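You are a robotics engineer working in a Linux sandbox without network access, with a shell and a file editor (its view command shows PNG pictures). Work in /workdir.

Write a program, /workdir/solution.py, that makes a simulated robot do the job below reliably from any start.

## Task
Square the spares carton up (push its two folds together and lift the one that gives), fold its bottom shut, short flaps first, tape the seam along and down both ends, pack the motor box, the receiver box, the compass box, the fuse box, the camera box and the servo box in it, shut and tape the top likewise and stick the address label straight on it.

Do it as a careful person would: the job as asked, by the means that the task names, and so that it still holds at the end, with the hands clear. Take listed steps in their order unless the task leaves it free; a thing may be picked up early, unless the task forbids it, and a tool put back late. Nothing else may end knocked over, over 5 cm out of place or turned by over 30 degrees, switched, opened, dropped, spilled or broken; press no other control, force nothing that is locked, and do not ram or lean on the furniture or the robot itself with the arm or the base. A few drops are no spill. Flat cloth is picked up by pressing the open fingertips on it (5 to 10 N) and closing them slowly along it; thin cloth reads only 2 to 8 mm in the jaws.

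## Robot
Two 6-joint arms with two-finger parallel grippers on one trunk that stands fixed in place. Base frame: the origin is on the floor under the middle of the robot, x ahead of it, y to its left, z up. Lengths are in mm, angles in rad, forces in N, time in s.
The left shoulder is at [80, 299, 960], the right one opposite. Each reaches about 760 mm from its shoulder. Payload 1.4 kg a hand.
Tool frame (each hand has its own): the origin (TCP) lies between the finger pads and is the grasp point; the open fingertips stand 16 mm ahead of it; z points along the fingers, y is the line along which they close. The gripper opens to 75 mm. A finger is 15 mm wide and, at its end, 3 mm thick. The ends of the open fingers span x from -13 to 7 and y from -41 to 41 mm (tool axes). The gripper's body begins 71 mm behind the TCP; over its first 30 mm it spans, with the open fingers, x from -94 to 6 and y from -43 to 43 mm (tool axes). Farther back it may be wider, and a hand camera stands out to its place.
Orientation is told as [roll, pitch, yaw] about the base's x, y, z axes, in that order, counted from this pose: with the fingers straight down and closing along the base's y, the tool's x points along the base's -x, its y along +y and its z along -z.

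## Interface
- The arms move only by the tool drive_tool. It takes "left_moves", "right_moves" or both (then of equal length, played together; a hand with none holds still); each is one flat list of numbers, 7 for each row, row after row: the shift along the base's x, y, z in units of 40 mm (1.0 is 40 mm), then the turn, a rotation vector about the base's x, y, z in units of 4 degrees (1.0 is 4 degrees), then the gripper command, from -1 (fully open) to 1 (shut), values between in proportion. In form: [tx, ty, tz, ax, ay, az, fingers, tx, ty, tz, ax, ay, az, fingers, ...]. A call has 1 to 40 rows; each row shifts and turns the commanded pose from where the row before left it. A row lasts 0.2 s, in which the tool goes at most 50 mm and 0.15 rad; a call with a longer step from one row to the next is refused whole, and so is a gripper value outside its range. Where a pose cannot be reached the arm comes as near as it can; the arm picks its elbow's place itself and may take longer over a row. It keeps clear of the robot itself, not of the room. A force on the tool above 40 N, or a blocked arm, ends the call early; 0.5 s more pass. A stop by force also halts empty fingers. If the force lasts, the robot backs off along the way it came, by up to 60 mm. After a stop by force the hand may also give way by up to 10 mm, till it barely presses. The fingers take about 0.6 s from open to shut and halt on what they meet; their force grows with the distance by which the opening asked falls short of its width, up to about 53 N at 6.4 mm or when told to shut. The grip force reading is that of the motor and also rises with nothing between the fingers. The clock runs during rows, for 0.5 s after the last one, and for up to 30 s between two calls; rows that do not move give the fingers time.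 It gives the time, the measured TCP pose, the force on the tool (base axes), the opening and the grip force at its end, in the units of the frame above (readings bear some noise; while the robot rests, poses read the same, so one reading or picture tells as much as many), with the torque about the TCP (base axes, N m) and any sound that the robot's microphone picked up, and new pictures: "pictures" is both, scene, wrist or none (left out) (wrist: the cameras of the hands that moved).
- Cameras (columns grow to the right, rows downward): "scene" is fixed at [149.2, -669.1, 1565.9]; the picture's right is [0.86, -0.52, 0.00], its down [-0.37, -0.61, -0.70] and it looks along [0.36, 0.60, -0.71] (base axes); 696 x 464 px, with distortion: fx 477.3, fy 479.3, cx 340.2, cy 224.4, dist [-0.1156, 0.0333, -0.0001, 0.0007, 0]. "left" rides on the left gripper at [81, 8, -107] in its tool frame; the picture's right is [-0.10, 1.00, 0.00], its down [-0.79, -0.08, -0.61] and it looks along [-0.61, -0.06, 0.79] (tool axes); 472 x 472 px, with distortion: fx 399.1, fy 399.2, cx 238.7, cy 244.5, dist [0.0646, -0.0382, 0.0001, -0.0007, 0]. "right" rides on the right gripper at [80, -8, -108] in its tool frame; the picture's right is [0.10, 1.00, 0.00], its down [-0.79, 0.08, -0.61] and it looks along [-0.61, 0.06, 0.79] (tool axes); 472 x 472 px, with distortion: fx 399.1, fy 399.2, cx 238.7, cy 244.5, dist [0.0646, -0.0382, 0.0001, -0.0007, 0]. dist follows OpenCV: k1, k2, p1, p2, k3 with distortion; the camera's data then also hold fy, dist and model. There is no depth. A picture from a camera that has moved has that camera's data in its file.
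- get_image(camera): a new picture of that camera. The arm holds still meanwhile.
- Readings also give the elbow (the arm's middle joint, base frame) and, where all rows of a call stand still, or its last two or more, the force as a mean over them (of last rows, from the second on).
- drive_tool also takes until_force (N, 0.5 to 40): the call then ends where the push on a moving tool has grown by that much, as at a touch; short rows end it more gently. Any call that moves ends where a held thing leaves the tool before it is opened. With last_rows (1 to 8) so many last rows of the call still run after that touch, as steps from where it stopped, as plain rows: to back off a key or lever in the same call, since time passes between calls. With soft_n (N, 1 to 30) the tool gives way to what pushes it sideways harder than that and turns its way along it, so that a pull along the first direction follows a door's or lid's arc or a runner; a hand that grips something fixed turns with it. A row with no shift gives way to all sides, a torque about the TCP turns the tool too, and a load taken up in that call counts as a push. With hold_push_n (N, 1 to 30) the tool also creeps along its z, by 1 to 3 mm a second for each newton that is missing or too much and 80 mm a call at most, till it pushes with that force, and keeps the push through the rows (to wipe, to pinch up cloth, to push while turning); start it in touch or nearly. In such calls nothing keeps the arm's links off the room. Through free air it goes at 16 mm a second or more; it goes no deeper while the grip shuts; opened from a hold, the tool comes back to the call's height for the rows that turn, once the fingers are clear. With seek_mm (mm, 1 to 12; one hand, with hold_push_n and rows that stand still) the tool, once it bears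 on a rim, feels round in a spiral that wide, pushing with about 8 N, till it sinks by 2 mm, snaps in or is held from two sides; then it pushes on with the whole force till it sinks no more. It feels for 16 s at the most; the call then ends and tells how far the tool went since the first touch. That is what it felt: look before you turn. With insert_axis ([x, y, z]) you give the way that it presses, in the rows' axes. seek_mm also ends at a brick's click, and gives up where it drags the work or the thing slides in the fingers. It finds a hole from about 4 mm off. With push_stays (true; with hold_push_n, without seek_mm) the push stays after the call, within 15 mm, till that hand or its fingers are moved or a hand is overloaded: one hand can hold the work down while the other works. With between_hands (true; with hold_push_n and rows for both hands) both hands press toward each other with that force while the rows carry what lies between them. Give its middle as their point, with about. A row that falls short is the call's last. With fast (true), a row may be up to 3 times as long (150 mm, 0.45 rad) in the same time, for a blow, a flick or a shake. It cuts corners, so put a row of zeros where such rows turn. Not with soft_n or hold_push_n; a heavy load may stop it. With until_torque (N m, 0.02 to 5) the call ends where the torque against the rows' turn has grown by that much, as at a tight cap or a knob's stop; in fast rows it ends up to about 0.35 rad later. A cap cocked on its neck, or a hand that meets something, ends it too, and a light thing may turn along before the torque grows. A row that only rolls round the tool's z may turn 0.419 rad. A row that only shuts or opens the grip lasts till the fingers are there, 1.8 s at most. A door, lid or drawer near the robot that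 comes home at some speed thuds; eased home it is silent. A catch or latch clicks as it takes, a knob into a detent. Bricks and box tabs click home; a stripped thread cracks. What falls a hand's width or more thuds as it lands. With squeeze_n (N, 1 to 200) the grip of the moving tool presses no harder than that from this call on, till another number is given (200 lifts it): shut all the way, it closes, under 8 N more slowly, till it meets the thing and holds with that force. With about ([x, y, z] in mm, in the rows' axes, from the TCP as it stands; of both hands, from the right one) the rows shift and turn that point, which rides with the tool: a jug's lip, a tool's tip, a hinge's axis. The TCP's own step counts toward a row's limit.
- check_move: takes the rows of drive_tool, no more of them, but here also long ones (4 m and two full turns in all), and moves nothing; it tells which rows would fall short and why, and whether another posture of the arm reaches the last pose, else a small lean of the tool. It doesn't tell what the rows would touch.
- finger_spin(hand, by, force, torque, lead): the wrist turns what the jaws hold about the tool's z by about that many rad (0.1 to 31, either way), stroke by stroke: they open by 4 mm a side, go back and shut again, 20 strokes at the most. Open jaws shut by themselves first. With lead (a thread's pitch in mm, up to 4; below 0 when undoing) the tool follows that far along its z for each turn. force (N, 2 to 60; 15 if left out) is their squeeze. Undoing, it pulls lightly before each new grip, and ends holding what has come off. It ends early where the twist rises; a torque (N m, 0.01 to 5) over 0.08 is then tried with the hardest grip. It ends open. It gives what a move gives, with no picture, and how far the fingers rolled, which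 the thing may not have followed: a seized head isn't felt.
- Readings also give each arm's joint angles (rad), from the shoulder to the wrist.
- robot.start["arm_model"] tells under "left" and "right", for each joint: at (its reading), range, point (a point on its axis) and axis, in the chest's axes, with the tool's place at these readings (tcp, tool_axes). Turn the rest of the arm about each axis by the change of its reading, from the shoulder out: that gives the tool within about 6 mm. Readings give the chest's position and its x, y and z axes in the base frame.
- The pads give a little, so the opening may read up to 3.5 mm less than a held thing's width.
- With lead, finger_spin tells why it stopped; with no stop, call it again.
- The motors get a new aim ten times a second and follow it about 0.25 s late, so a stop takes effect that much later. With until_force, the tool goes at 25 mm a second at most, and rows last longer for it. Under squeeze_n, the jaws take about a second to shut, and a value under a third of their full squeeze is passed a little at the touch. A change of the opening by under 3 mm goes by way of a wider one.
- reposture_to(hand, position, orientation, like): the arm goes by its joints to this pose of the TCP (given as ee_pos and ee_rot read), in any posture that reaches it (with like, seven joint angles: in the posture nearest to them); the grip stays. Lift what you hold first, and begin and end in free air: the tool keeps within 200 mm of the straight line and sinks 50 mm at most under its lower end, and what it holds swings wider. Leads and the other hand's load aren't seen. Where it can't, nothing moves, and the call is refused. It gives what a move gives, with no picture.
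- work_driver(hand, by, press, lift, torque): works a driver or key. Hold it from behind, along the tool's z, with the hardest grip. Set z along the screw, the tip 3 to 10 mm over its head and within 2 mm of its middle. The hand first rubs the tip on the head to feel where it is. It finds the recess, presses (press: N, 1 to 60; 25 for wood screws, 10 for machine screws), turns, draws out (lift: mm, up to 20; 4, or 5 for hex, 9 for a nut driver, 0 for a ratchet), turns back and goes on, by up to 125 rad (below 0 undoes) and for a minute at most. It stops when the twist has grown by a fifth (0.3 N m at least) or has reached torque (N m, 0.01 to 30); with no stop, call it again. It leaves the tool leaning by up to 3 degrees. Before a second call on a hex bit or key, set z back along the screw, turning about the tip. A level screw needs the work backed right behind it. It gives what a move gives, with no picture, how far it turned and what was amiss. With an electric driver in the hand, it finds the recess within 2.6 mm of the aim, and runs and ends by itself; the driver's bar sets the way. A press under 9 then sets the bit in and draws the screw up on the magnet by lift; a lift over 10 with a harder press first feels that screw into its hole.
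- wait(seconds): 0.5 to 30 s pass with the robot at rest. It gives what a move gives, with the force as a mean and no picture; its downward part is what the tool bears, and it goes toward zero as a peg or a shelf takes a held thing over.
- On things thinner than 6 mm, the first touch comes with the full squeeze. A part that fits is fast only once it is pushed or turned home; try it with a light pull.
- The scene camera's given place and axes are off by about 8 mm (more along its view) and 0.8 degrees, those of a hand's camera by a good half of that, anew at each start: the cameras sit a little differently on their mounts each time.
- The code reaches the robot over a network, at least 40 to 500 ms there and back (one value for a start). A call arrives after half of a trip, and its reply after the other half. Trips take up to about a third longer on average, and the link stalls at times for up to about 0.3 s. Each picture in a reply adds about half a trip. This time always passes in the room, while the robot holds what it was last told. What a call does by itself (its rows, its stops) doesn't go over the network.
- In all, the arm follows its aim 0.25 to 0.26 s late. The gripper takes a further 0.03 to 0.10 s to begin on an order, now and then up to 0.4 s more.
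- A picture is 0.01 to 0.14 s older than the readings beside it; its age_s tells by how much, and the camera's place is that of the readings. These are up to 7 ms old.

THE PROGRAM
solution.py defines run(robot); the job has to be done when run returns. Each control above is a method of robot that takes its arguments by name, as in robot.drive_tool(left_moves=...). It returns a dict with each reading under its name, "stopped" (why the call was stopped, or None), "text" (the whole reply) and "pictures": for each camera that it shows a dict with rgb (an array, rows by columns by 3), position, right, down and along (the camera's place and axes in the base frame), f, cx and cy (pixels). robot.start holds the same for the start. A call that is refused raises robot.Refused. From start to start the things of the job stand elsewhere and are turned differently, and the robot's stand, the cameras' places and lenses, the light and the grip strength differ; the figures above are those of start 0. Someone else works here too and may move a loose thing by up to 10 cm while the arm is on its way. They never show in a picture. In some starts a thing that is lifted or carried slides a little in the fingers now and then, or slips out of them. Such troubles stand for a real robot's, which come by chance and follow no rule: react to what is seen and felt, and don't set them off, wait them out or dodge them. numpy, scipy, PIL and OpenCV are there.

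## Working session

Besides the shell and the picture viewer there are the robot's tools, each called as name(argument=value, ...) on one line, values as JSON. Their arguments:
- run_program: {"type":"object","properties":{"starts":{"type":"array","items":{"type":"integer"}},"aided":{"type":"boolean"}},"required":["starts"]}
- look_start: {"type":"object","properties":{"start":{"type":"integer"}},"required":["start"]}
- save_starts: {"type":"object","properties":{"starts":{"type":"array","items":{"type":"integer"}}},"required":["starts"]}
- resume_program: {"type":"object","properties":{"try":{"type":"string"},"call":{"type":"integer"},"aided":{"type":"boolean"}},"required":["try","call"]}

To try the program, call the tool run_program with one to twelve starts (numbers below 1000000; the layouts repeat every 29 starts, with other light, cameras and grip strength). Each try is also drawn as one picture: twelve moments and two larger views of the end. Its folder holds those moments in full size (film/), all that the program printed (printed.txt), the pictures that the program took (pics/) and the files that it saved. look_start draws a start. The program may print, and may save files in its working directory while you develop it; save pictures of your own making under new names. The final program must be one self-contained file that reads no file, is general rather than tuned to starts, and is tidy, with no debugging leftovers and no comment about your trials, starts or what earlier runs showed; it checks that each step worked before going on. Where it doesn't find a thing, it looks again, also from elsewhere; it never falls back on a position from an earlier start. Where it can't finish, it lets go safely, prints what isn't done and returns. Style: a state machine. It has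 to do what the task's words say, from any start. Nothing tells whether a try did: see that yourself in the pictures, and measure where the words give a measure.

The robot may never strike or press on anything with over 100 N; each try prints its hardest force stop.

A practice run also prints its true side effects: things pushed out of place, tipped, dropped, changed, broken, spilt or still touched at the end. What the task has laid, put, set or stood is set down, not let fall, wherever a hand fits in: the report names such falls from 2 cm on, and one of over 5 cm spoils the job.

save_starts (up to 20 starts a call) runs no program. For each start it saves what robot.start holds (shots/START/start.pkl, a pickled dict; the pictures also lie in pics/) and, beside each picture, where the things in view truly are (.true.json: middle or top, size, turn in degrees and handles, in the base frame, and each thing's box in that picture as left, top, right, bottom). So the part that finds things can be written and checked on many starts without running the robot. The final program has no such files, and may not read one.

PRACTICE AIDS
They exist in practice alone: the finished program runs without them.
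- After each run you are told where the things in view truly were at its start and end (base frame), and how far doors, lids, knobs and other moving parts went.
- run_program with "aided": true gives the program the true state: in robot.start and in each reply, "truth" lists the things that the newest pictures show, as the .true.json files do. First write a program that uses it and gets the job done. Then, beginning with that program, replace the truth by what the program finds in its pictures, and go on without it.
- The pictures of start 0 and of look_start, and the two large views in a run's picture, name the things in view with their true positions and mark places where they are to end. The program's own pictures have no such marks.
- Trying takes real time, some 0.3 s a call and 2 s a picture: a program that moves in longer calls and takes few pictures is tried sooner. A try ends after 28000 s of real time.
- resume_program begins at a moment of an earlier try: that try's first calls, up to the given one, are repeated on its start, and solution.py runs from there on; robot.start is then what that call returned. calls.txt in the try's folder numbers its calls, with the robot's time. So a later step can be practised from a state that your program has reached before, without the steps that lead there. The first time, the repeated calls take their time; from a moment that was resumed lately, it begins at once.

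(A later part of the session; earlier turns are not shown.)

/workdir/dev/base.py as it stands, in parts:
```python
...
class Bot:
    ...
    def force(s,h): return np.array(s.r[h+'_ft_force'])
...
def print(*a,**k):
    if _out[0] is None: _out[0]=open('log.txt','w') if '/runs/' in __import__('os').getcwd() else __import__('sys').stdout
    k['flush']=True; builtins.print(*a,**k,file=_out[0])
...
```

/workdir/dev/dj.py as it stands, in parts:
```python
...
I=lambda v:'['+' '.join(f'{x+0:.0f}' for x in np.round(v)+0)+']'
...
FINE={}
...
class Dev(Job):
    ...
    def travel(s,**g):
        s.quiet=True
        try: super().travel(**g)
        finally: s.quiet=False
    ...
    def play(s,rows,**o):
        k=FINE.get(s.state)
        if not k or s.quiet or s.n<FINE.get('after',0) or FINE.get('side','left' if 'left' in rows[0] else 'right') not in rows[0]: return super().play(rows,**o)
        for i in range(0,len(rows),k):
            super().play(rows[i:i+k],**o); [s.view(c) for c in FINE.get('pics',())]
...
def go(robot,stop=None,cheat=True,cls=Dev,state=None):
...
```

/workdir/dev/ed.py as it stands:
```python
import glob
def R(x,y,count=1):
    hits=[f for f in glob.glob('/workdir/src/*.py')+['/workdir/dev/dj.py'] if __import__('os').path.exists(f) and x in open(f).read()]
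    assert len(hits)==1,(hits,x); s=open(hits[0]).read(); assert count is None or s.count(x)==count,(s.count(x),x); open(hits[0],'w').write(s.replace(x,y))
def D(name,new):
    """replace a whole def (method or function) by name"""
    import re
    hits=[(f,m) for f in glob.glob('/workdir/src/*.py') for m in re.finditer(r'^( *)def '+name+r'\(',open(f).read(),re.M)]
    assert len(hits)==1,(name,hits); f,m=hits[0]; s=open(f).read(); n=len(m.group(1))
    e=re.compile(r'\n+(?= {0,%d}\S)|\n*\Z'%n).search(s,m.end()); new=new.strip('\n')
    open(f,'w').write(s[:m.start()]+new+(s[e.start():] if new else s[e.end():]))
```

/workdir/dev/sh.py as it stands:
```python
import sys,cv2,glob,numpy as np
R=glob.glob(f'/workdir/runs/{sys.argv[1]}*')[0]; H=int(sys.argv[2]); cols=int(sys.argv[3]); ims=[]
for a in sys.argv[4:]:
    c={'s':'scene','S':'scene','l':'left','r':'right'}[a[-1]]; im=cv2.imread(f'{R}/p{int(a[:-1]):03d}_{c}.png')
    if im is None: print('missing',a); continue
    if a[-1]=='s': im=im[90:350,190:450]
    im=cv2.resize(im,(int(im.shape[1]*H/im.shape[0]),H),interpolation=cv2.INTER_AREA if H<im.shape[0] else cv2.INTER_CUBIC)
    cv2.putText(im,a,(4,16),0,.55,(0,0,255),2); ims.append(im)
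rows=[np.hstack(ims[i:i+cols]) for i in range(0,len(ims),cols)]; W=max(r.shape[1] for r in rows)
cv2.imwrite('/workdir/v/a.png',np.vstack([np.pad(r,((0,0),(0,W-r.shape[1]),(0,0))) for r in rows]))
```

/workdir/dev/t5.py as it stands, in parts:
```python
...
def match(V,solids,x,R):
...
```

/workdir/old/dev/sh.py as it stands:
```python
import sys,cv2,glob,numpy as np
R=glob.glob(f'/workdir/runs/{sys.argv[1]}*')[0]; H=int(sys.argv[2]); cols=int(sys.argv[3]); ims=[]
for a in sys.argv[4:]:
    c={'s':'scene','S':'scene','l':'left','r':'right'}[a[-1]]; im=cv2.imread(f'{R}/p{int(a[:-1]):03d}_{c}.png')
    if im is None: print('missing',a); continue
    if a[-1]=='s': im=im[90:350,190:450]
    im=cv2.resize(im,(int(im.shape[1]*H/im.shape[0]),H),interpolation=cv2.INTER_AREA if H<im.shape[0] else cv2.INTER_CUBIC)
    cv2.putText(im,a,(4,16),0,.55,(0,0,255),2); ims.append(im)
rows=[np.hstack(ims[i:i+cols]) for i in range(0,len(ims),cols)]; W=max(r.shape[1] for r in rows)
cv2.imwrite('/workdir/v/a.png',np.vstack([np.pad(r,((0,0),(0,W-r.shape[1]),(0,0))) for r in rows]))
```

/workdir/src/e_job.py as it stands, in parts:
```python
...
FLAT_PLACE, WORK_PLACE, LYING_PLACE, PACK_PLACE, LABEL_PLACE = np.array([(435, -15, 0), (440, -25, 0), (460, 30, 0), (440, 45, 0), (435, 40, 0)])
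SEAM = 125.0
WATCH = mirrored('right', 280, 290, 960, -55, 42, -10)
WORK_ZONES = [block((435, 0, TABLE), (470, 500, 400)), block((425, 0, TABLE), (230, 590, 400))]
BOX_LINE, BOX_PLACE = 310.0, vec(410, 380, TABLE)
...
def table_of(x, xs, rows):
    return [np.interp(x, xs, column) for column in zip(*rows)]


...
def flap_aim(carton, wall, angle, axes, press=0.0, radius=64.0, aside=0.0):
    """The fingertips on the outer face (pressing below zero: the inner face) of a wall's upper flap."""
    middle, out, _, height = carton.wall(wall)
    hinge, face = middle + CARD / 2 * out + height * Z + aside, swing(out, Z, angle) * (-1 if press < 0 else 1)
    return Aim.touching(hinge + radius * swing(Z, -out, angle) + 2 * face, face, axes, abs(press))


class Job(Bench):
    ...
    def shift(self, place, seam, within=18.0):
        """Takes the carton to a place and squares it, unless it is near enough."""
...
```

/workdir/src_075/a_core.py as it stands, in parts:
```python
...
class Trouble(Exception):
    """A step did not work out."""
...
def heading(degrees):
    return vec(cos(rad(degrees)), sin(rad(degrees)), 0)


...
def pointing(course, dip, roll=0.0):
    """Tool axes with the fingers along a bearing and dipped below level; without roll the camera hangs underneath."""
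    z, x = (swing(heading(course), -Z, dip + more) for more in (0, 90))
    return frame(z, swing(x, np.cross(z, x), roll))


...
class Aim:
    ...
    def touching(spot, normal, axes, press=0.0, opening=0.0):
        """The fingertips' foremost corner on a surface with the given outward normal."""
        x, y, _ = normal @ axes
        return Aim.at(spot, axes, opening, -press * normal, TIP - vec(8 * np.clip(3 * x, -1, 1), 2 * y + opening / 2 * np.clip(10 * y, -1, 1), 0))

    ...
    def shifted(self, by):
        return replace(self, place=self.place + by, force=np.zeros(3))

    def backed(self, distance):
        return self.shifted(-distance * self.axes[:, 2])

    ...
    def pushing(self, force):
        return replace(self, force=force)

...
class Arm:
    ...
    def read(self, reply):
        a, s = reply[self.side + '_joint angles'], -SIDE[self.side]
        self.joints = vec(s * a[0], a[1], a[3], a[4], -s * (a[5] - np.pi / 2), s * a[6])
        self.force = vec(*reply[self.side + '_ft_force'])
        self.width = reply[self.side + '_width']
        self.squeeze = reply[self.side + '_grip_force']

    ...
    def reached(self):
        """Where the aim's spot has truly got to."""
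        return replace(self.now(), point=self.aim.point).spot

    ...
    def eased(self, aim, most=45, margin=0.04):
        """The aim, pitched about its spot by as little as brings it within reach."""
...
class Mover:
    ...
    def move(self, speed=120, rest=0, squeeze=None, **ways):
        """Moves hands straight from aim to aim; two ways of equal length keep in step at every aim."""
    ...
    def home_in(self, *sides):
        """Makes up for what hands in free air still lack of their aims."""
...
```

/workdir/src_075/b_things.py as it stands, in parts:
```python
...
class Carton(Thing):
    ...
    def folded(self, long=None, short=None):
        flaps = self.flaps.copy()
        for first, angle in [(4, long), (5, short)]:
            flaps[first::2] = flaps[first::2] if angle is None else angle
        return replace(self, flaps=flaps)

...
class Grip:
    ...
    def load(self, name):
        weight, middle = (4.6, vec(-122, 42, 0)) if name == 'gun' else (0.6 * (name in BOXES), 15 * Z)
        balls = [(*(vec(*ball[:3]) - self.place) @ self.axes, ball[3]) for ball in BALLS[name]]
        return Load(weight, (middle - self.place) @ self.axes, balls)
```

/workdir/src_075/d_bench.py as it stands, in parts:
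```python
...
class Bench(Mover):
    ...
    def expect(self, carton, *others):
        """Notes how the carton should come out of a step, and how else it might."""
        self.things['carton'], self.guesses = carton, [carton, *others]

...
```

View /workdir/v/a.png

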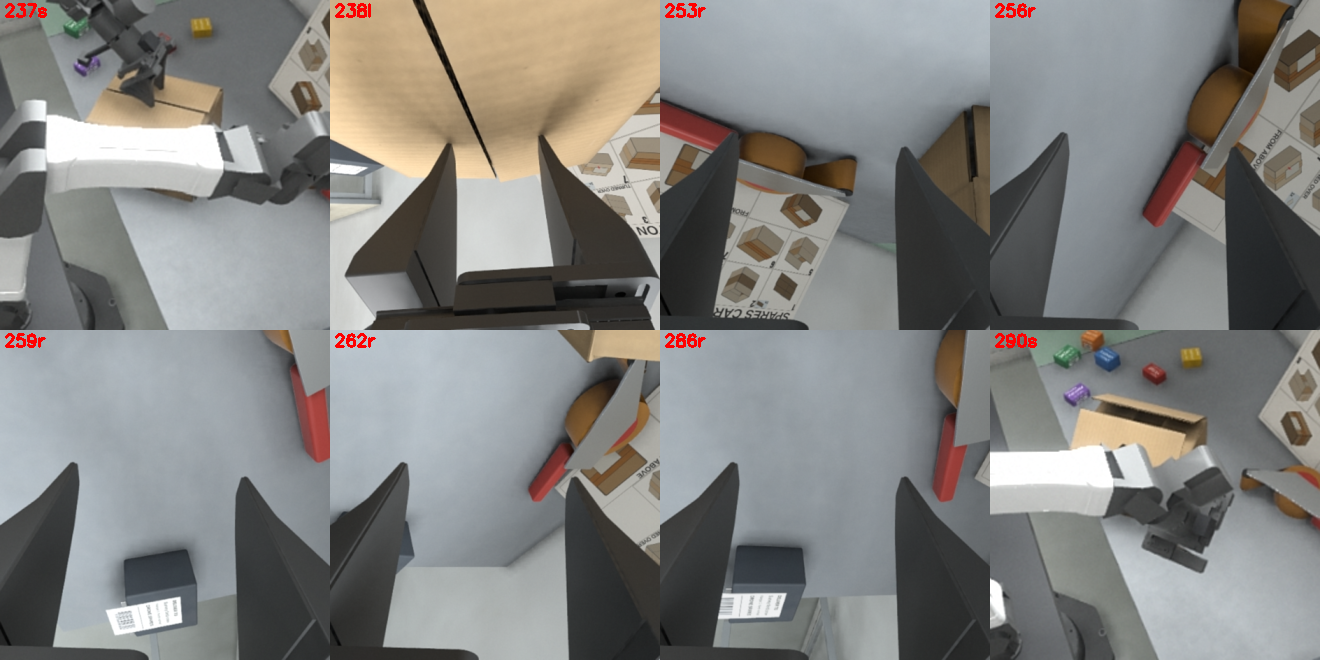

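```bash
cd /workdir && cat > solution.py <<'EOF'
import sys; sys.path.insert(0,'/workdir/dev')
from dj import *
FINE.update(fold_long_flaps=1,after=168,pics=('scene',))
Dev.limit=0
def run(robot): go(robot,cheat=False,stop=lambda s,st: st=='fetch_gun')
EOF
grep -h "left the tool" runs/0[4-7]*/log.txt | grep "^  #" | cut -c1-120 | sed -E 's/ [lrbf][bt]=[-0-9]+//g' | sort -u | awk '{print}' | grep " R\[" ; ls -d runs/0[5-7]* | wc -l
```

```text
  #165 R[414 -356 870] e[6 5 -49] F[0 1 5] w0 th=88 !! stopped in row 8 (right hand): the held thing l
  #236 R[496 -135 1032] e[-41 -13 85] F[0 0 5] w0 th=88 !! heard: thud stopped in row 16 (right 
  #484 L[447 -5 872] e[8 -10 26] F[0 0 2] w0 R[423 -64 888] e[-10 -6 42] F[-3 -2 2] w0 th=88 !! 
  #541 R[378 -355 932] e[5 7 13] F[0 0 5] w0 th=88 !! stopped in row 11 (right hand): the held thing left th
  #587 R[501 -394 820] e[2 1 5] F[-1 0 0] w0 th=88 !! stopped in row 5 (right hand): the held thing left the tool;
  #596 R[381 -365 865] e[8 0 -53] F[0 0 5] w0 th=88 !! stopped in row 8 (right hand): the held thing left th
  #612 R[385 -374 872] e[8 3 -46] F[0 1 4] w0 th=88 !! stopped in row 9 (right hand): the held thing left the tool
95
```

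resume_program(try="075_start198", call=143, aided=true)

```text
start 198: the program ran to its end; ended at 391 s after 113 calls; force stops 0; side effects: spares carton back bottom is still touched; spares carton front bottom is still touched; picture: runs/076_start198/film.png
truly, at the start (base frame, mm): spares carton middle [501.0, 145.0, 742.0], turned -84.0 degrees; motor box middle [605.0, 343.0, 759.0], turned -7.0 degrees; spares carton inside top [457.0, 141.0, 823.0], turned -84.0 degrees; receiver box middle [407.0, 548.0, 752.0], turned 4.0 degrees; compass box middle [681.0, 321.0, 754.0], turned 103.0 degrees; fuse box middle [450.0, 390.0, 753.0], turned 166.0 degrees; camera box middle [491.0, 505.0, 758.0], turned -39.0 degrees; servo box middle [709.0, 467.0, 754.0], turned 23.0 degrees; address label middle [620.0, -398.0, 815.0], turned -102.0 degrees; spares carton back bottom flap middle [425.0, -23.0, 751.0], turned to 0.0 degrees (shut 90.0, open 0.0); spares carton right bottom flap middle [432.0, -52.0, 745.0], turned to -0.0 degrees (shut 90.0, open 0.0); spares carton left bottom flap middle [411.0, 167.0, 748.0], turned to 0.0 degrees (shut 90.0, open 0.0); spares carton front bottom flap middle [410.0, 136.0, 742.0], turned to 0.0 degrees (shut 90.0, open 0.0); spares carton back wall middle [516.0, -14.0, 751.0], turned to 178.0 degrees (shut 90.0, open 0.0); spares carton left wall middle [498.0, 175.0, 748.0], turned to 2.0 degrees (shut 90.0, open 0.0); red tape gun middle [502.0, -221.0, 769.0], turned 10.0 degrees
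truly, at the end (base frame, mm): spares carton middle [368.0, -78.0, 871.0], turned -42.0 degrees; motor box middle [605.0, 343.0, 759.0], turned -7.0 degrees; spares carton inside top [423.0, -17.0, 916.0], turned -42.0 degrees; receiver box middle [407.0, 548.0, 752.0], turned 4.0 degrees; compass box middle [681.0, 321.0, 754.0], turned 103.0 degrees; fuse box middle [450.0, 390.0, 753.0], turned 166.0 degrees; camera box middle [491.0, 505.0, 758.0], turned -39.0 degrees; servo box middle [709.0, 467.0, 754.0], turned 23.0 degrees; address label middle [620.0, -398.0, 815.0], turned -102.0 degrees; spares carton back bottom flap middle [455.0, 9.0, 922.0], turned to 90.4 degrees (shut 90.0, open 0.0); spares carton front bottom flap middle [395.0, -48.0, 922.0], turned to 90.4 degrees (shut 90.0, open 0.0); spares carton left bottom flap middle [371.0, 27.0, 914.0], turned to 95.3 degrees (shut 90.0, open 0.0); spares carton right bottom flap middle [479.0, -66.0, 914.0], turned to 95.9 degrees (shut 90.0, open 0.0); spares carton back wall middle [482.0, 39.0, 871.0], turned to 92.4 degrees (shut 90.0, open 0.0); spares carton left wall middle [342.0, 55.0, 871.0], turned to 87.6 degrees (shut 90.0, open 0.0); spares carton right wall middle [508.0, -94.0, 871.0], turned to 87.6 degrees (shut 90.0, open 0.0)
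truly, parts that move: spares carton back bottom flap turns from 90 (shut) to 0 (open) degrees: 0 at the start, -1.5 to 90.5 on the way, 90.4 at the end; spares carton right bottom flap turns from 90 (shut) to 0 (open) degrees: -0 at the start, -0 to 172 on the way, 95.9 at the end; spares carton left bottom flap turns from 90 (shut) to 0 (open) degrees: 0 at the start, 0 to 172 on the way, 95.3 at the end; spares carton front bottom flap turns from 90 (shut) to 0 (open) degrees: 0 at the start, -1.5 to 90.4 on the way, 90.4 at the end; spares carton back wall turns from 90 (shut) to 0 (open) degrees: 178 at the start, 45 to 178 on the way, 92.4 at the end; spares carton left wall turns from 90 (shut) to 0 (open) degrees: 2 at the start, 2 to 135 on the way, 87.6 at the end; spares carton left top flap turns from 90 (shut) to 0 (open) degrees: 0 at the start, 0 to 0 on the way, 0 at the end; spares carton front top flap turns from 90 (shut) to 0 (open) degrees: 0 at the start, 0 to 0 on the way, 0 at the end
```

```bash
cd /workdir && sed -n '/see\[160/,$p' runs/076_start198/log.txt | cut -c1-170 | sed -E 's/ [lr]b=[-0-9]+//g; s/ w0//g; s/ th=88//' | head -36; python3 - <<'EOF'
import pickle,sys,glob,numpy as np
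sys.path[:0]=['/workdir/src','/workdir/dev']
from dj import *
for r in sorted(glob.glob('/workdir/runs/075*')):
    S=pickle.load(open(sorted(glob.glob(r+'/state*.pkl'))[0],'rb')); print(r[-3:],[I(np.degrees(S['sight'].errors[h][6:12])) for h in SIDE])
EOF
```

```text
 see[160, 162, 163] carton[445 -29 871] D135 sh92 fl[0 0 -1 0 -1 92 -2 92] d[1 0 0]-0 true sh92 fl[. 0 . 0 -1 96 -1 95] sup0.96/251
  #168 L[505 51 977] e[0 -1 -3] F[2 0 0] R[384 -109 982] e[-1 1 2] F[0 1 0] 
  #169 L[505 53 982] e[0 1 1] F[1 0 0] R[385 -109 982] e[0 1 1] F[0 0 0] 
  #171 L[503 52 978] e[-2 0 -3] F[-3 0 -2] R[385 -109 982] e[0 1 1] F[0 0 0] 
  #173 L[499 47 982] e[2 2 1] F[2 0 0] R[395 -107 982] e[3 -3 0] F[-2 0 0] 
  #175 L[492 42 980] e[0 1 -2] F[-4 0 -1] R[399 -100 983] e[3 -1 1] F[0 0 0] 
  #177 L[488 39 981] e[-2 0 -1] F[2 1 0] R[400 -98 983] e[2 -1 0] F[-3 -2 -1] 
  #179 L[486 38 980] e[-3 1 -3] F[4 2 1] R[400 -93 983] e[0 1 0] F[-2 -3 0] bb=4 fb=5 
  #181 L[483 36 979] e[-4 2 -4] F[5 3 1] R[402 -91 982] e[-1 1 0] F[-2 -4 0] bb=7 fb=8 
  #183 L[481 34 980] e[-4 2 -3] F[5 4 1] R[404 -88 982] e[-1 2 0] F[-3 -4 0] bb=10 fb=11 
  #185 L[478 32 978] e[-4 2 -4] F[5 6 2] R[407 -86 982] e[-1 2 0] F[-2 -6 1] bb=12 fb=14 
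  #187 L[475 30 977] e[-5 3 -4] F[7 5 3] R[408 -83 981] e[-2 2 -1] F[-2 -6 1] bb=16 fb=17 
  #189 L[469 25 974] e[-9 0 -6] F[5 4 3] R[411 -80 979] e[-2 3 -1] F[-2 -6 3] bb=22 fb=21 
  #191 L[462 21 971] e[-13 -1 -7] F[6 5 2] R[412 -76 976] e[-2 5 -3] F[-4 -7 2] bb=30 fb=27 
  #193 L[455 17 967] e[-18 -3 -10] F[5 5 2] R[412 -72 974] e[-4 6 -3] F[-2 -6 2] bb=38 fb=31 
  #195 L[452 14 964] e[-18 -3 -11] F[7 3 3] R[415 -69 970] e[-5 6 -4] F[-3 -6 2] bb=44 fb=36 
  #197 L[449 11 959] e[-17 -2 -12] F[5 2 4] R[419 -66 966] e[-5 5 -6] F[-3 -5 3] bb=50 fb=42 
  #199 L[448 9 954] e[-16 -1 -14] F[5 3 4] R[421 -63 961] e[-5 6 -7] F[-3 -5 4] bb=55 fb=48 
  #201 L[445 7 950] e[-15 0 -14] F[4 1 5] R[423 -60 957] e[-6 5 -7] F[-2 -4 4] bb=60 fb=54 
  #203 L[444 6 946] e[-13 1 -13] F[4 1 6] R[426 -57 952] e[-6 5 -7] F[-1 -3 5] bb=65 fb=60 
  #205 L[443 4 940] e[-12 2 -14] F[3 2 6] R[426 -56 946] e[-8 4 -8] F[-3 -2 5] bb=71 fb=66 
  #207 L[441 2 934] e[-11 2 -15] F[2 3 6] R[428 -55 939] e[-8 2 -10] F[-2 -1 4] bb=78 fb=72 
  #209 L[441 1 929] e[-11 3 -15] F[1 -1 6] R[428 -54 931] e[-10 2 -12] F[0 1 5] bb=84 fb=80 
  #211 L[441 1 923] e[-9 4 -16] F[1 0 4] R[429 -56 923] e[-10 -1 -16] F[0 1 5] 
  #213 L[441 2 921] e[-8 5 -12] F[-1 1 10] R[429 -56 921] e[-10 -2 -13] F[-1 -2 7] 
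  #215 L[442 2 922] e[-7 6 -7] F[0 2 10] R[432 -55 920] e[-9 -2 -9] F[0 -1 7] 
  #217 L[444 5 921] e[-4 9 -2] F[-3 3 10] R[433 -54 918] e[-8 -1 -6] F[-2 -1 10] 
  #219 L[444 5 921] e[-4 9 -2] F[-2 2 10] R[433 -54 918] e[-8 -1 -6] F[-3 -1 9] 
  #221 L[445 3 922] e[-4 8 -1] F[-2 1 7] w10 
  #223 L[444 4 921] e[-4 9 -2] F[-1 2 6] w20 
  #225 L[445 4 922] e[-3 9 -1] F[-3 2 8] w30 
  #227 L[446 6 922] e[-2 10 -2] F[-1 2 7] w40 
  #229 L[446 5 922] e[-2 10 -2] F[-1 1 8] w50 
  #231 L[446 5 922] e[-2 10 -2] F[-2 2 8] w50 
  #233 L[434 -14 926] e[-1 10 -3] F[-3 0 11] w50 
  #235 L[433 -13 924] e[-2 9 -3] F[-1 0 13] w50 
174 ['[1 1 0 -1 -1 -1]', '[0 0 0 0 0 -2]']
175 ['[1 0 0 2 -2 4]', '[0 0 0 -5 -1 -2]']
176 ['[0 0 0 1 1 -1]', '[0 0 0 -2 -1 -2]']
177 ['[0 1 0 0 -1 -1]', '[-1 0 1 0 3 1]']
178 ['[1 1 0 1 -3 -1]', '[0 0 0 -2 1 0]']
180 ['[1 0 0 0 -2 -1]', '[-1 0 0 2 1 -1]']
181 ['[0 1 0 0 0 0]', '[0 0 1 2 1 -1]']
190 ['[0 0 0 0 0 2]', '[0 0 1 -1 -2 3]']
198 ['[0 0 0 -4 1 -1]', '[0 0 0 -1 1 -3]']
201 ['[0 1 0 0 1 -1]', '[0 0 0 0 1 1]']
```

```bash
cd /workdir && cat dev/tc.py; python3 dev/tc.py 075_start198 168 186; python3 dev/tc.py 075_start198 235 254; python3 dev/sh.py 075_start198 330 3 174s 175l 176r 242s 243l 244r
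```

```text
import sys; sys.path.insert(0,'/workdir/dev')
from tb import *
def job(f):
    j=Job.__new__(Job); vars(j).update(pickle.load(open(f,'rb'))); return j
def part(i): return next(n for n,k in PARTS if i<=k)
if __name__=='__main__':
  for f in sys.argv[1:]:
    j=job(f); c=j.things['carton']; print(f,show(c))
    def carry(way,outcomes):
        A={h:[j.clamp(h,*st,7.5) for st in way] for h in SIDE}
        for i in range(1,len(way)-1):
            for t in (0,.33,.67):
                a,b=way[i][0],way[i+1][0]; p=replace(a,place=a.place+t*(b.place-a.place),axes=turn(t*turn_of(b.axes@a.axes.T))@a.axes); o=f'{i+t:.1f}'
                for h,arm in j.arms.items():
                    aim=A[h][i].toward(A[h][i+1],t); (m,),r=arm.chain.balls(arm.posture(aim),aim.opening); g=np.min([b.distance(m) for b in p.blocks],0)-r; P={}
                    for k in range(len(g)): P[part(k)]=min(P.get(part(k),99),g[k])
                    o+=f' | {h[0]} q{I(np.degrees(arm.motors(aim)[0]))} m{np.degrees(arm.margin(aim)):.0f} '+' '.join(f'{k}{v:.0f}' for k,v in P.items() if v<30 and k not in('tip',))
                o+=f" sheet{min(j.things['sheet'].blocks[0].distance(b.corners()).min() for b in p.blocks):.0f} gun{min(g.distance(b.corners()).min() for b in p.blocks for g in j.things['gun'].blocks):.0f}"
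                print(o)
    j.carry=carry; j.tumble(c,standing(WORK_PLACE,SEAM+1,0))Traceback (most recent call last):
  File "/workdir/dev/tc.py", line 8, in <module>
    j=job(f); c=j.things['carton']; print(f,show(c))
  File "/workdir/dev/tc.py", line 4, in job
    j=Job.__new__(Job); vars(j).update(pickle.load(open(f,'rb'))); return j
                                                   ~~~~^^^^^^^^
FileNotFoundError: [Errno 2] No such file or directory: '075_start198'
Traceback (most recent call last):
  File "/workdir/dev/tc.py", line 8, in <module>
    j=job(f); c=j.things['carton']; print(f,show(c))
  File "/workdir/dev/tc.py", line 4, in job
    j=Job.__new__(Job); vars(j).update(pickle.load(open(f,'rb'))); return j
                                                   ~~~~^^^^^^^^
FileNotFoundError: [Errno 2] No such file or directory: '075_start198'
```

```bash
cd /workdir && cat dev/tb.py | head -30; python3 dev/tb.py 075_start198 168 186 | cut -c1-200; python3 dev/tb.py 075_start198 235 250 | cut -c1-200
```

```text
"""tumble details of a dev run: tb.py RUN from to"""
import sys; sys.path.insert(0,'/workdir/dev')
from dj import *
class Refused(Exception): pass
def load(d):
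    L=[]
    with open(d+'/log.pkl','rb') as f:
        while 1:
            try: L.append(pickle.load(f))
            except EOFError: return L
if __name__=='__main__':
    d=glob.glob(f'/workdir/runs/{sys.argv[1]}*')[0]; L=load(d); S=pickle.load(open(max(glob.glob('/workdir/runs/*_'+d.split('_')[-1]+'/state*.pkl'),key=lambda f:(f.startswith(d),f<d,f)),'rb')); p,R=S['shift_']
    for r in L:
        if 'n' not in r or not int(sys.argv[2])<=r['n']<=int(sys.argv[3]) or not r.get('truth') or 'left_joint angles' not in r: continue
        c=truths(r['truth']).get('carton')
        if c is None: continue
        c=replace(c,place=R@c.place+p,axes=R@c.axes)
        o=f"#{r['n']} t{r['clock']:.1f} c{I(c.place)} sh{c.shear:.0f} u-tilt{np.degrees(np.arcsin(c.axes[2,0])):.0f} D{wrap(c.seam-90,180)+90:.0f} roll{np.degrees(np.arctan2(abs(c.axes[2,1]),c.axes[2,2])):.0f} low{min(b.corners()[:,2].min() for b in replace(c,flaps=np.zeros(8)).blocks)-TABLE:.0f}"
        for h,arm in S['arms'].items():
            arm.read(r); a=arm.now(); w=min(('left','right'),key=lambda w:norm(c.wall(w)[0]-a.spot)); m,out,_,_=c.wall(w); up=c.axes[:,1]; al=np.cross(up,out); al*=np.sign(al@c.axes[:,2]); A=np.c_[al,up,out]
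            o+=f" {h[0]}"+''.join(I((a.spot+s*a.axes[:,1]*arm.width/2-m)@A) for s in ((1,-1) if arm.width>9 else (0,)))+'F'+I(arm.force@A)
        print(o)
#168 t331.9 c[443 -29 871] sh88 u-tilt0 D135 roll90 low1 l[105 -106 -94]F[0 -1 1] r[-104 -110 -92]F[-1 -1 0]
#169 t333.0 c[443 -29 871] sh88 u-tilt0 D135 roll90 low1 l[107 -106 -94]F[-2 1 1] r[-105 -109 -92]F[-1 1 0]
#170 t338.5 c[384 -73 871] sh88 u-tilt-0 D157 roll90 low1 l[107 -2 -107]F[2 -1 3] r[28 -32 -87]F[0 -8 -2]
#171 t340.4 c[379 -95 871] sh88 u-tilt-0 D163 roll90 low1 l[131 -8 -104][86 -15 -107]F[4 1 0] r[42 -24 -86]F[-2 -8 -2]
#172 t342.1 c[368 -118 871] sh88 u-tilt-0 D163 roll90 low0 l[176 31 -78][133 30 -60]F[1 -1 -3] r[59 -14 -87]F[0 -5 -1]
#173 t344.2 c[377 -124 871] sh88 u-tilt0 D164 roll90 low1 l[176 32 -68][134 31 -48]F[0 -1 1] r[40 -93 -98]F[1 0 0]
#177 t346.3 c[377 -124 871] sh88 u-tilt-0 D165 roll90 low1 l[179 35 -67][137 35 -48]F[0 0 0] r[40 -92 -97]F[0 0 0]
#178 t349.2 c[377 -124 871] sh88 u-tilt-0 D165 roll90 low1 l[179 35 -67][137 35 -47]F[0 -1 -1] r[41 -223 -96]F[-1 1 -1]
#179 t350.3 c[377 -124 871] sh88 u-tilt-0 D165 roll90 low1 l[179 35 -67][137 35 -47]F[1 0 0] r[41 -223 -96]F[0 1 0]
#180 t351.4 c[377 -124 871] sh88 u-tilt-0 D165 roll90 low1 l[179 35 -67][137 35 -47]F[0 0 0] r[41 -222 -96]F[0 0 0]
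#181 t354.3 c[375 -127 871] sh88 u-tilt-0 D165 roll90 low0 l[205 -97 -39][156 -98 -16]F[-1 0 0] r[44 -223 -95]F[0 0 0]
#182 t355.4 c[375 -127 871] sh88 u-tilt-0 D165 roll90 low0 l[204 -102 -40][156 -102 -17]F[-1 1 1] r[44 -223 -95]F[0 0 0]
#183 t356.5 c[375 -127 871] sh88 u-tilt-0 D165 roll90 low0 l[203 -102 -40][155 -102 -16]F[-1 -1 0] r[44 -223 -95]F[0 0 1]
#184 t361.0 c[375 -127 871] sh88 u-tilt-0 D165 roll90 low0 l[203 -102 -40][155 -102 -16]F[0 0 0] r[-251 -118 -87][-314 -118 -127]F[0 0 0]
#185 t363.7 c[375 -127 871] sh88 u-tilt-0 D165 roll90 low0 l[523 -117 127][448 -116 124]F[1 0 0] r[-251 -118 -87][-314 -118 -127]F[-1 -1 -1]
#186 t364.9 c[375 -127 871] sh88 u-tilt-0 D165 roll90 low0 l[523 -117 127][448 -116 124]F[0 0 -1] r[-251 -118 -87][-314 -118 -127]F[0 0 -1]
#235 t469.3 c[437 -31 871] sh88 u-tilt0 D134 roll90 low1 l[102 -102 -93]F[-3 0 3] r[-50 -104 -99]F[1 0 1]
#236 t470.4 c[437 -31 871] sh88 u-tilt0 D134 roll90 low1 l[104 -109 -94]F[-1 0 0] r[-50 -104 -99]F[0 0 0]
#237 t474.4 c[438 -30 871] sh88 u-tilt-0 D134 roll90 low1 l[90 -118 -96]F[1 0 -2] r[-31 -47 -104]F[-2 -15 -1]
#238 t479.5 c[394 -77 869] sh88 u-tilt-0 D144 roll89 low-3 l[92 -52 -86]F[3 -11 6] r[23 -29 -100]F[2 -11 0]
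#239 t481.4 c[383 -94 869] sh88 u-tilt-0 D151 roll89 low-3 l[133 -28 -91][94 -36 -96]F[5 -2 1] r[35 -22 -98]F[0 -14 -1]
#240 t483.1 c[376 -101 869] sh88 u-tilt-0 D156 roll89 low-3 l[151 10 -73][112 9 -63]F[5 -6 -2] r[41 -19 -93]F[0 -14 -1]
#241 t485.4 c[369 -126 871] sh88 u-tilt-0 D163 roll90 low0 l[171 25 -64][134 25 -47]F[0 0 -1] r[42 -94 -97]F[1 0 0]
#245 t487.4 c[369 -126 871] sh88 u-tilt0 D164 roll90 low0 l[171 24 -62][134 24 -45]F[0 -1 -1] r[43 -94 -98]F[0 0 0]
#246 t490.4 c[369 -126 871] sh88 u-tilt0 D164 roll90 low0 l[172 24 -62][135 23 -45]F[1 0 0] r[46 -224 -98]F[0 1 0]
#247 t491.6 c[369 -126 871] sh88 u-tilt0 D164 roll90 low0 l[171 24 -62][134 24 -45]F[0 -1 0] r[45 -224 -99]F[0 2 0]
#248 t492.6 c[369 -126 871] sh88 u-tilt0 D164 roll90 low0 l[171 24 -62][135 24 -44]F[0 -1 0] r[44 -224 -98]F[0 0 0]
#249 t495.2 c[368 -129 871] sh88 u-tilt-0 D164 roll90 low0 l[192 -95 -44][148 -95 -23]F[0 2 1] r[47 -224 -96]F[0 0 -1]
#250 t496.3 c[368 -129 871] sh88 u-tilt-0 D164 roll90 low0 l[192 -95 -43][148 -95 -22]F[-1 0 0] r[47 -224 -96]F[0 1 0]
```

View /workdir/v/a.png

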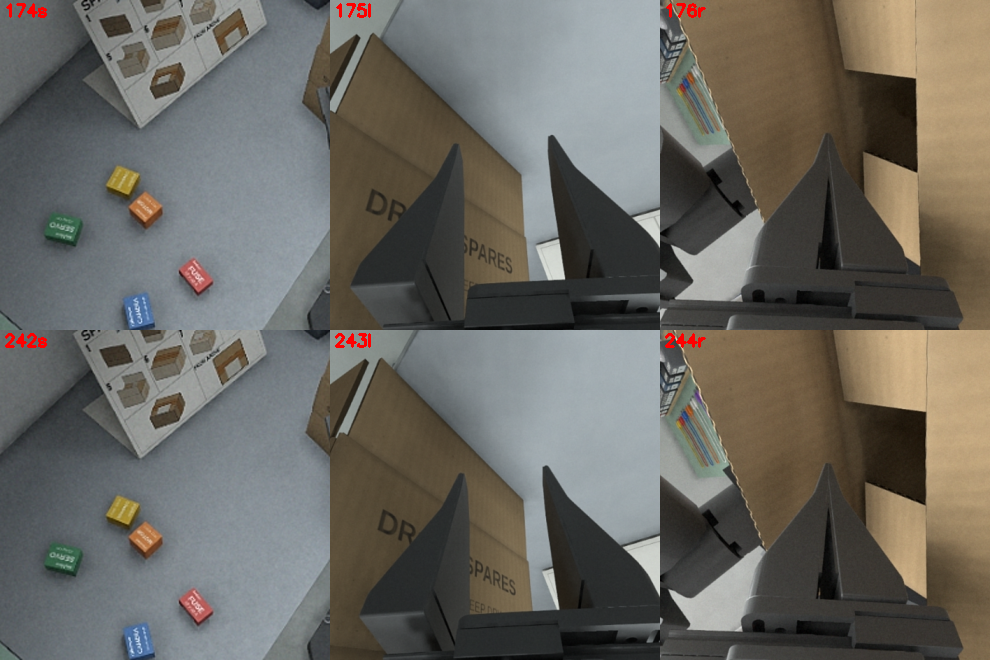

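```bash
cd /workdir && cat > /tmp/e.py <<'EOF'
import sys; sys.path.insert(0,'/workdir/dev')
from ed import *
D('fold_long_flaps','''
    def on_long_flap(self, side, angle, radius=62.0, along=18.0):
        """A hand's fingertips on its long flap, pressing as hard as the crease resists at that angle."""
        carton = self.things['carton']
        course, dip, roll = table_of(angle, (0, 90), {'left': [(-50, 26, -50), (0, 52, -23)], 'right': [(111, 27, -68), (112, 41, -78)]}[side])
        press = np.interp(angle, (0, 15, 30, 50, 70, 90), (0, 7.3, 10.4, 8.8, 8.3, 9.5))
        axes, aside = pointing(carton.seam - 180 + course, dip, roll), along * SIDE[side] * heading(carton.seam)
        return flap_aim(carton, LONG_FLAPS[side], angle, axes, press, radius, aside)

    def long_flap_angle(self, side):
        return self.things['carton'].flaps[FLAPS.index((LONG_FLAPS[side], 1))]

    def break_crease(self):
        """Folds the stiffer long flap down by itself, while the other hand backs the opposite wall."""
        carton, (folding, backing) = self.things['carton'], sorted(SIDE, key=self.long_flap_angle)
        start, wall = self.on_long_flap(folding, -14), self.on_long_flap(backing, 0, -16, -18)
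        fold = [aim.pushing(aim.force - 0.25 * norm(aim.force[:2]) * Z) for aim in (self.on_long_flap(folding, angle) for angle in range(0, 91, 10))]
        ways = {folding: [*fold, *(aim.shifted(0 * Z) for aim in fold[:2:-1])],
                backing: [*(wall.pushing(aim.force * (-0.9, -0.9, 0)) for aim in fold), *(wall.backed(back) for back in range(0, 21, 3))]}
        self.travel(**{folding: self.arms[folding].eased(start, 20), backing: self.arms[backing].eased(wall.backed(18), 30)})
        self.home_in(*SIDE)
        self.expect(*(carton.folded(long=angles) for angles in (50, 15, (50, 15), (15, 50))))
        self.move(speed=40, **{side: [self.arms[side].eased(aim, 30) for aim in way] for side, way in ways.items()})
        return 'fold_long_flaps'

    def fold_long_flaps(self):
        """Folds both long flaps down; then the left hand holds them with a finger on each."""
        carton = self.shift(WORK_PLACE - 6 * heading(SEAM), SEAM + 8, 13)
        top, seam, far = carton.lid()
        least, most = sorted(map(self.long_flap_angle, SIDE))
        if least < 25 and (most > least + 15 or self.failures['fold_long_flaps', self.end]):
            return 'break_crease'

        def on_flap(side, angle):
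            aim = self.on_long_flap(side, angle)
            against_twist = 0.48 * max(aim.force @ far, 0) * seam
            return self.arms[side].eased(aim.pushing(aim.force + against_twist), 20)

        ways = {side: [on_flap(side, angle) for angle in np.linspace(self.long_flap_angle(side), 90, 10)] for side in SIDE}
        self.travel(**{side: on_flap(side, self.long_flap_angle(side) - 14).shifted(0 * Z) for side in SIDE})
        self.home_in(*SIDE)
        self.expect(*(carton.folded(long=angles) for angles in (90, 50, 15, (50, 15), (15, 50))))
        self.move(speed=50, rest=1, **ways)
        for press in (11.5, 13.5, None):
            low, high = sorted(arm.reached()[2] - top[2] for arm in self.arms.values())
            if low > -14 and high < 5:
                break
            if low < -14 or press is None:
                self.move(**{side: [aim.shifted(0 * Z) for aim in way[::-2]] for side, way in ways.items()})
                raise Trouble('a long flap does not go down')
            self.move(speed=50, rest=1, **{side: way[-1].pushing(-press * Z) for side, way in ways.items()})
        pressing, beyond = self.left.aim, np.clip((self.left.reached() - top) @ far, 12, 40)
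        openings = np.linspace(0, beyond + 26, 6)[[1, 2, 3, 4, 5, 5]]
        self.play([{'left': Aim.touching(pressing.spot, Z, pressing.axes, 7.5, opening)} for opening in openings])
        self.move(left=Aim.touching(top + 19 * seam + (beyond / 2 - 13) * far + 2 * Z, Z, pointing(carton.seam - 180, 52), 17, openings[-1]))
        self.move(right=[self.right.aim.shifted(0 * Z), self.right.aim.shifted(40 * Z - 50 * far)])
        if (abs((self.left.reached() - self.left.aim.spot) @ np.c_[far, Z]) > (16, 11)).any():
            raise Trouble('the long flaps do not lie flat')
        return 'fetch_gun'
''')
R("SEAM = 125.0\n","SEAM = 125.0\nLONG_FLAPS = {'left': 'front', 'right': 'back'}\n")
EOF
python3 /tmp/e.py; python3 - <<'EOF'
import glob,re,numpy as np
# lowest fingertip after the fold move in good folds
Z=[]
for f in sorted(glob.glob('/workdir/runs/0[57][5-9]*/log.txt')):
    for blk,nxt in re.findall(r'== fold_long_flaps.*?\n(.*?)\n(?===( \w+))',open(f).read(),re.S):
        top=int(re.findall(r'carton\[\S+ \S+ (\d+)\]',blk)[-1])+50
        L=[l for l in blk.split('\n') if re.match(r'  #\d+ L.* w[01] R\[',l)]
        if L and 'fetch' in nxt: Z.append(min(int(z) for z in re.findall(r'[LR]\[\S+ \S+ (\d+)\]',L[-1]))-top)
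print(sorted(Z))
EOF
grep "^== fold_long" runs/075_start174/log.txt
cat > solution.py <<'EOF'
import sys; sys.path.insert(0,'/workdir/dev')
from dj import *
Dev.limit=2
class T(Dev):
    def fold_long_flaps(s):
        s.failures['fold_long_flaps',s.end]=max(1,s.failures['fold_long_flaps',s.end]); return super().fold_long_flaps()
def run(robot): go(robot,cheat=False,cls=T,stop=lambda s,st: st=='fetch_gun')
EOF
```

```text
[-10, -8, -5, -5, -4, -4, -4, -4, -4, -4, -4, -4, -3, -3, -3, -3, -3, -3, -3, -3, -3, -3, -3, -3, -3, -3, -3, -3, -3, -3, -3, -3, -3, -3, -3, -3, -3, -3, -3, -3, -3, -2, -2, -2, -2, -2, -2, -2, -2, -2, -2, -2, -2, -1, -1, -1, -1, -1, -1, -1]
== fold_long_flaps #186 t=333
== fold_long_flaps #488 t=830
```

resume_program(try="075_start198", call=143, aided=true)

```text
start 198: the program ran to its end; ended at 436 s after 73 calls; force stops 0; side effects: spares carton back bottom is still touched; spares carton front bottom is still touched; picture: runs/077_start198/film.png
truly, at the start (base frame, mm): spares carton middle [501.0, 145.0, 742.0], turned -84.0 degrees; motor box middle [605.0, 343.0, 759.0], turned -7.0 degrees; spares carton inside top [457.0, 141.0, 823.0], turned -84.0 degrees; receiver box middle [407.0, 548.0, 752.0], turned 4.0 degrees; compass box middle [681.0, 321.0, 754.0], turned 103.0 degrees; fuse box middle [450.0, 390.0, 753.0], turned 166.0 degrees; camera box middle [491.0, 505.0, 758.0], turned -39.0 degrees; servo box middle [709.0, 467.0, 754.0], turned 23.0 degrees; address label middle [620.0, -398.0, 815.0], turned -102.0 degrees; spares carton back bottom flap middle [425.0, -23.0, 751.0], turned to 0.0 degrees (shut 90.0, open 0.0); spares carton right bottom flap middle [432.0, -52.0, 745.0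], turned to -0.0 degrees (shut 90.0, open 0.0); spares carton left bottom flap middle [411.0, 167.0, 748.0], turned to 0.0 degrees (shut 90.0, open 0.0); spares carton front bottom flap middle [410.0, 136.0, 742.0], turned to 0.0 degrees (shut 90.0, open 0.0); spares carton back wall middle [516.0, -14.0, 751.0], turned to 178.0 degrees (shut 90.0, open 0.0); spares carton left wall middle [498.0, 175.0, 748.0], turned to 2.0 degrees (shut 90.0, open 0.0); red tape gun middle [502.0, -221.0, 769.0], turned 10.0 degrees
truly, at the end (base frame, mm): spares carton middle [367.0, -90.0, 871.0], turned -41.0 degrees; motor box middle [605.0, 343.0, 759.0], turned -7.0 degrees; spares carton inside top [421.0, -28.0, 916.0], turned -41.0 degrees; receiver box middle [407.0, 548.0, 752.0], turned 4.0 degrees; compass box middle [681.0, 321.0, 754.0], turned 103.0 degrees; fuse box middle [450.0, 390.0, 753.0], turned 166.0 degrees; camera box middle [491.0, 505.0, 758.0], turned -39.0 degrees; servo box middle [709.0, 467.0, 754.0], turned 23.0 degrees; address label middle [620.0, -398.0, 815.0], turned -102.0 degrees; spares carton back bottom flap middle [453.0, -1.0, 922.0], turned to 90.4 degrees (shut 90.0, open 0.0); spares carton left bottom flap middle [369.0, 16.0, 914.0], turned to 95.1 degrees (shut 90.0, open 0.0); spares carton front bottom flap middle [394.0, -59.0, 922.0], turned to 90.4 degrees (shut 90.0, open 0.0); spares carton right bottom flap middle [478.0, -76.0, 914.0], turned to 95.7 degrees (shut 90.0, open 0.0); spares carton back wall middle [480.0, 29.0, 871.0], turned to 92.3 degrees (shut 90.0, open 0.0); spares carton left wall middle [340.0, 44.0, 871.0], turned to 87.7 degrees (shut 90.0, open 0.0); spares carton right wall middle [508.0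, -104.0, 871.0], turned to 87.7 degrees (shut 90.0, open 0.0)
truly, parts that move: spares carton back bottom flap turns from 90 (shut) to 0 (open) degrees: 0 at the start, -1.4 to 90.5 on the way, 90.4 at the end; spares carton right bottom flap turns from 90 (shut) to 0 (open) degrees: -0 at the start, -0 to 102.9 on the way, 95.7 at the end; spares carton left bottom flap turns from 90 (shut) to 0 (open) degrees: 0 at the start, 0 to 102.7 on the way, 95.1 at the end; spares carton front bottom flap turns from 90 (shut) to 0 (open) degrees: 0 at the start, -1.4 to 90.4 on the way, 90.4 at the end; spares carton back wall turns from 90 (shut) to 0 (open) degrees: 178 at the start, 91.1 to 178 on the way, 92.3 at the end; spares carton left wall turns from 90 (shut) to 0 (open) degrees: 2 at the start, 2 to 88.9 on the way, 87.7 at the end; spares carton right wall turns from 90 (shut) to 0 (open) degrees: 87.5 at the start, 87.5 to 88.9 on the way, 87.7 at the end; spares carton left top flap turns from 90 (shut) to 0 (open) degrees: 0 at the start, 0 to 0 on the way, 0 at the end
```

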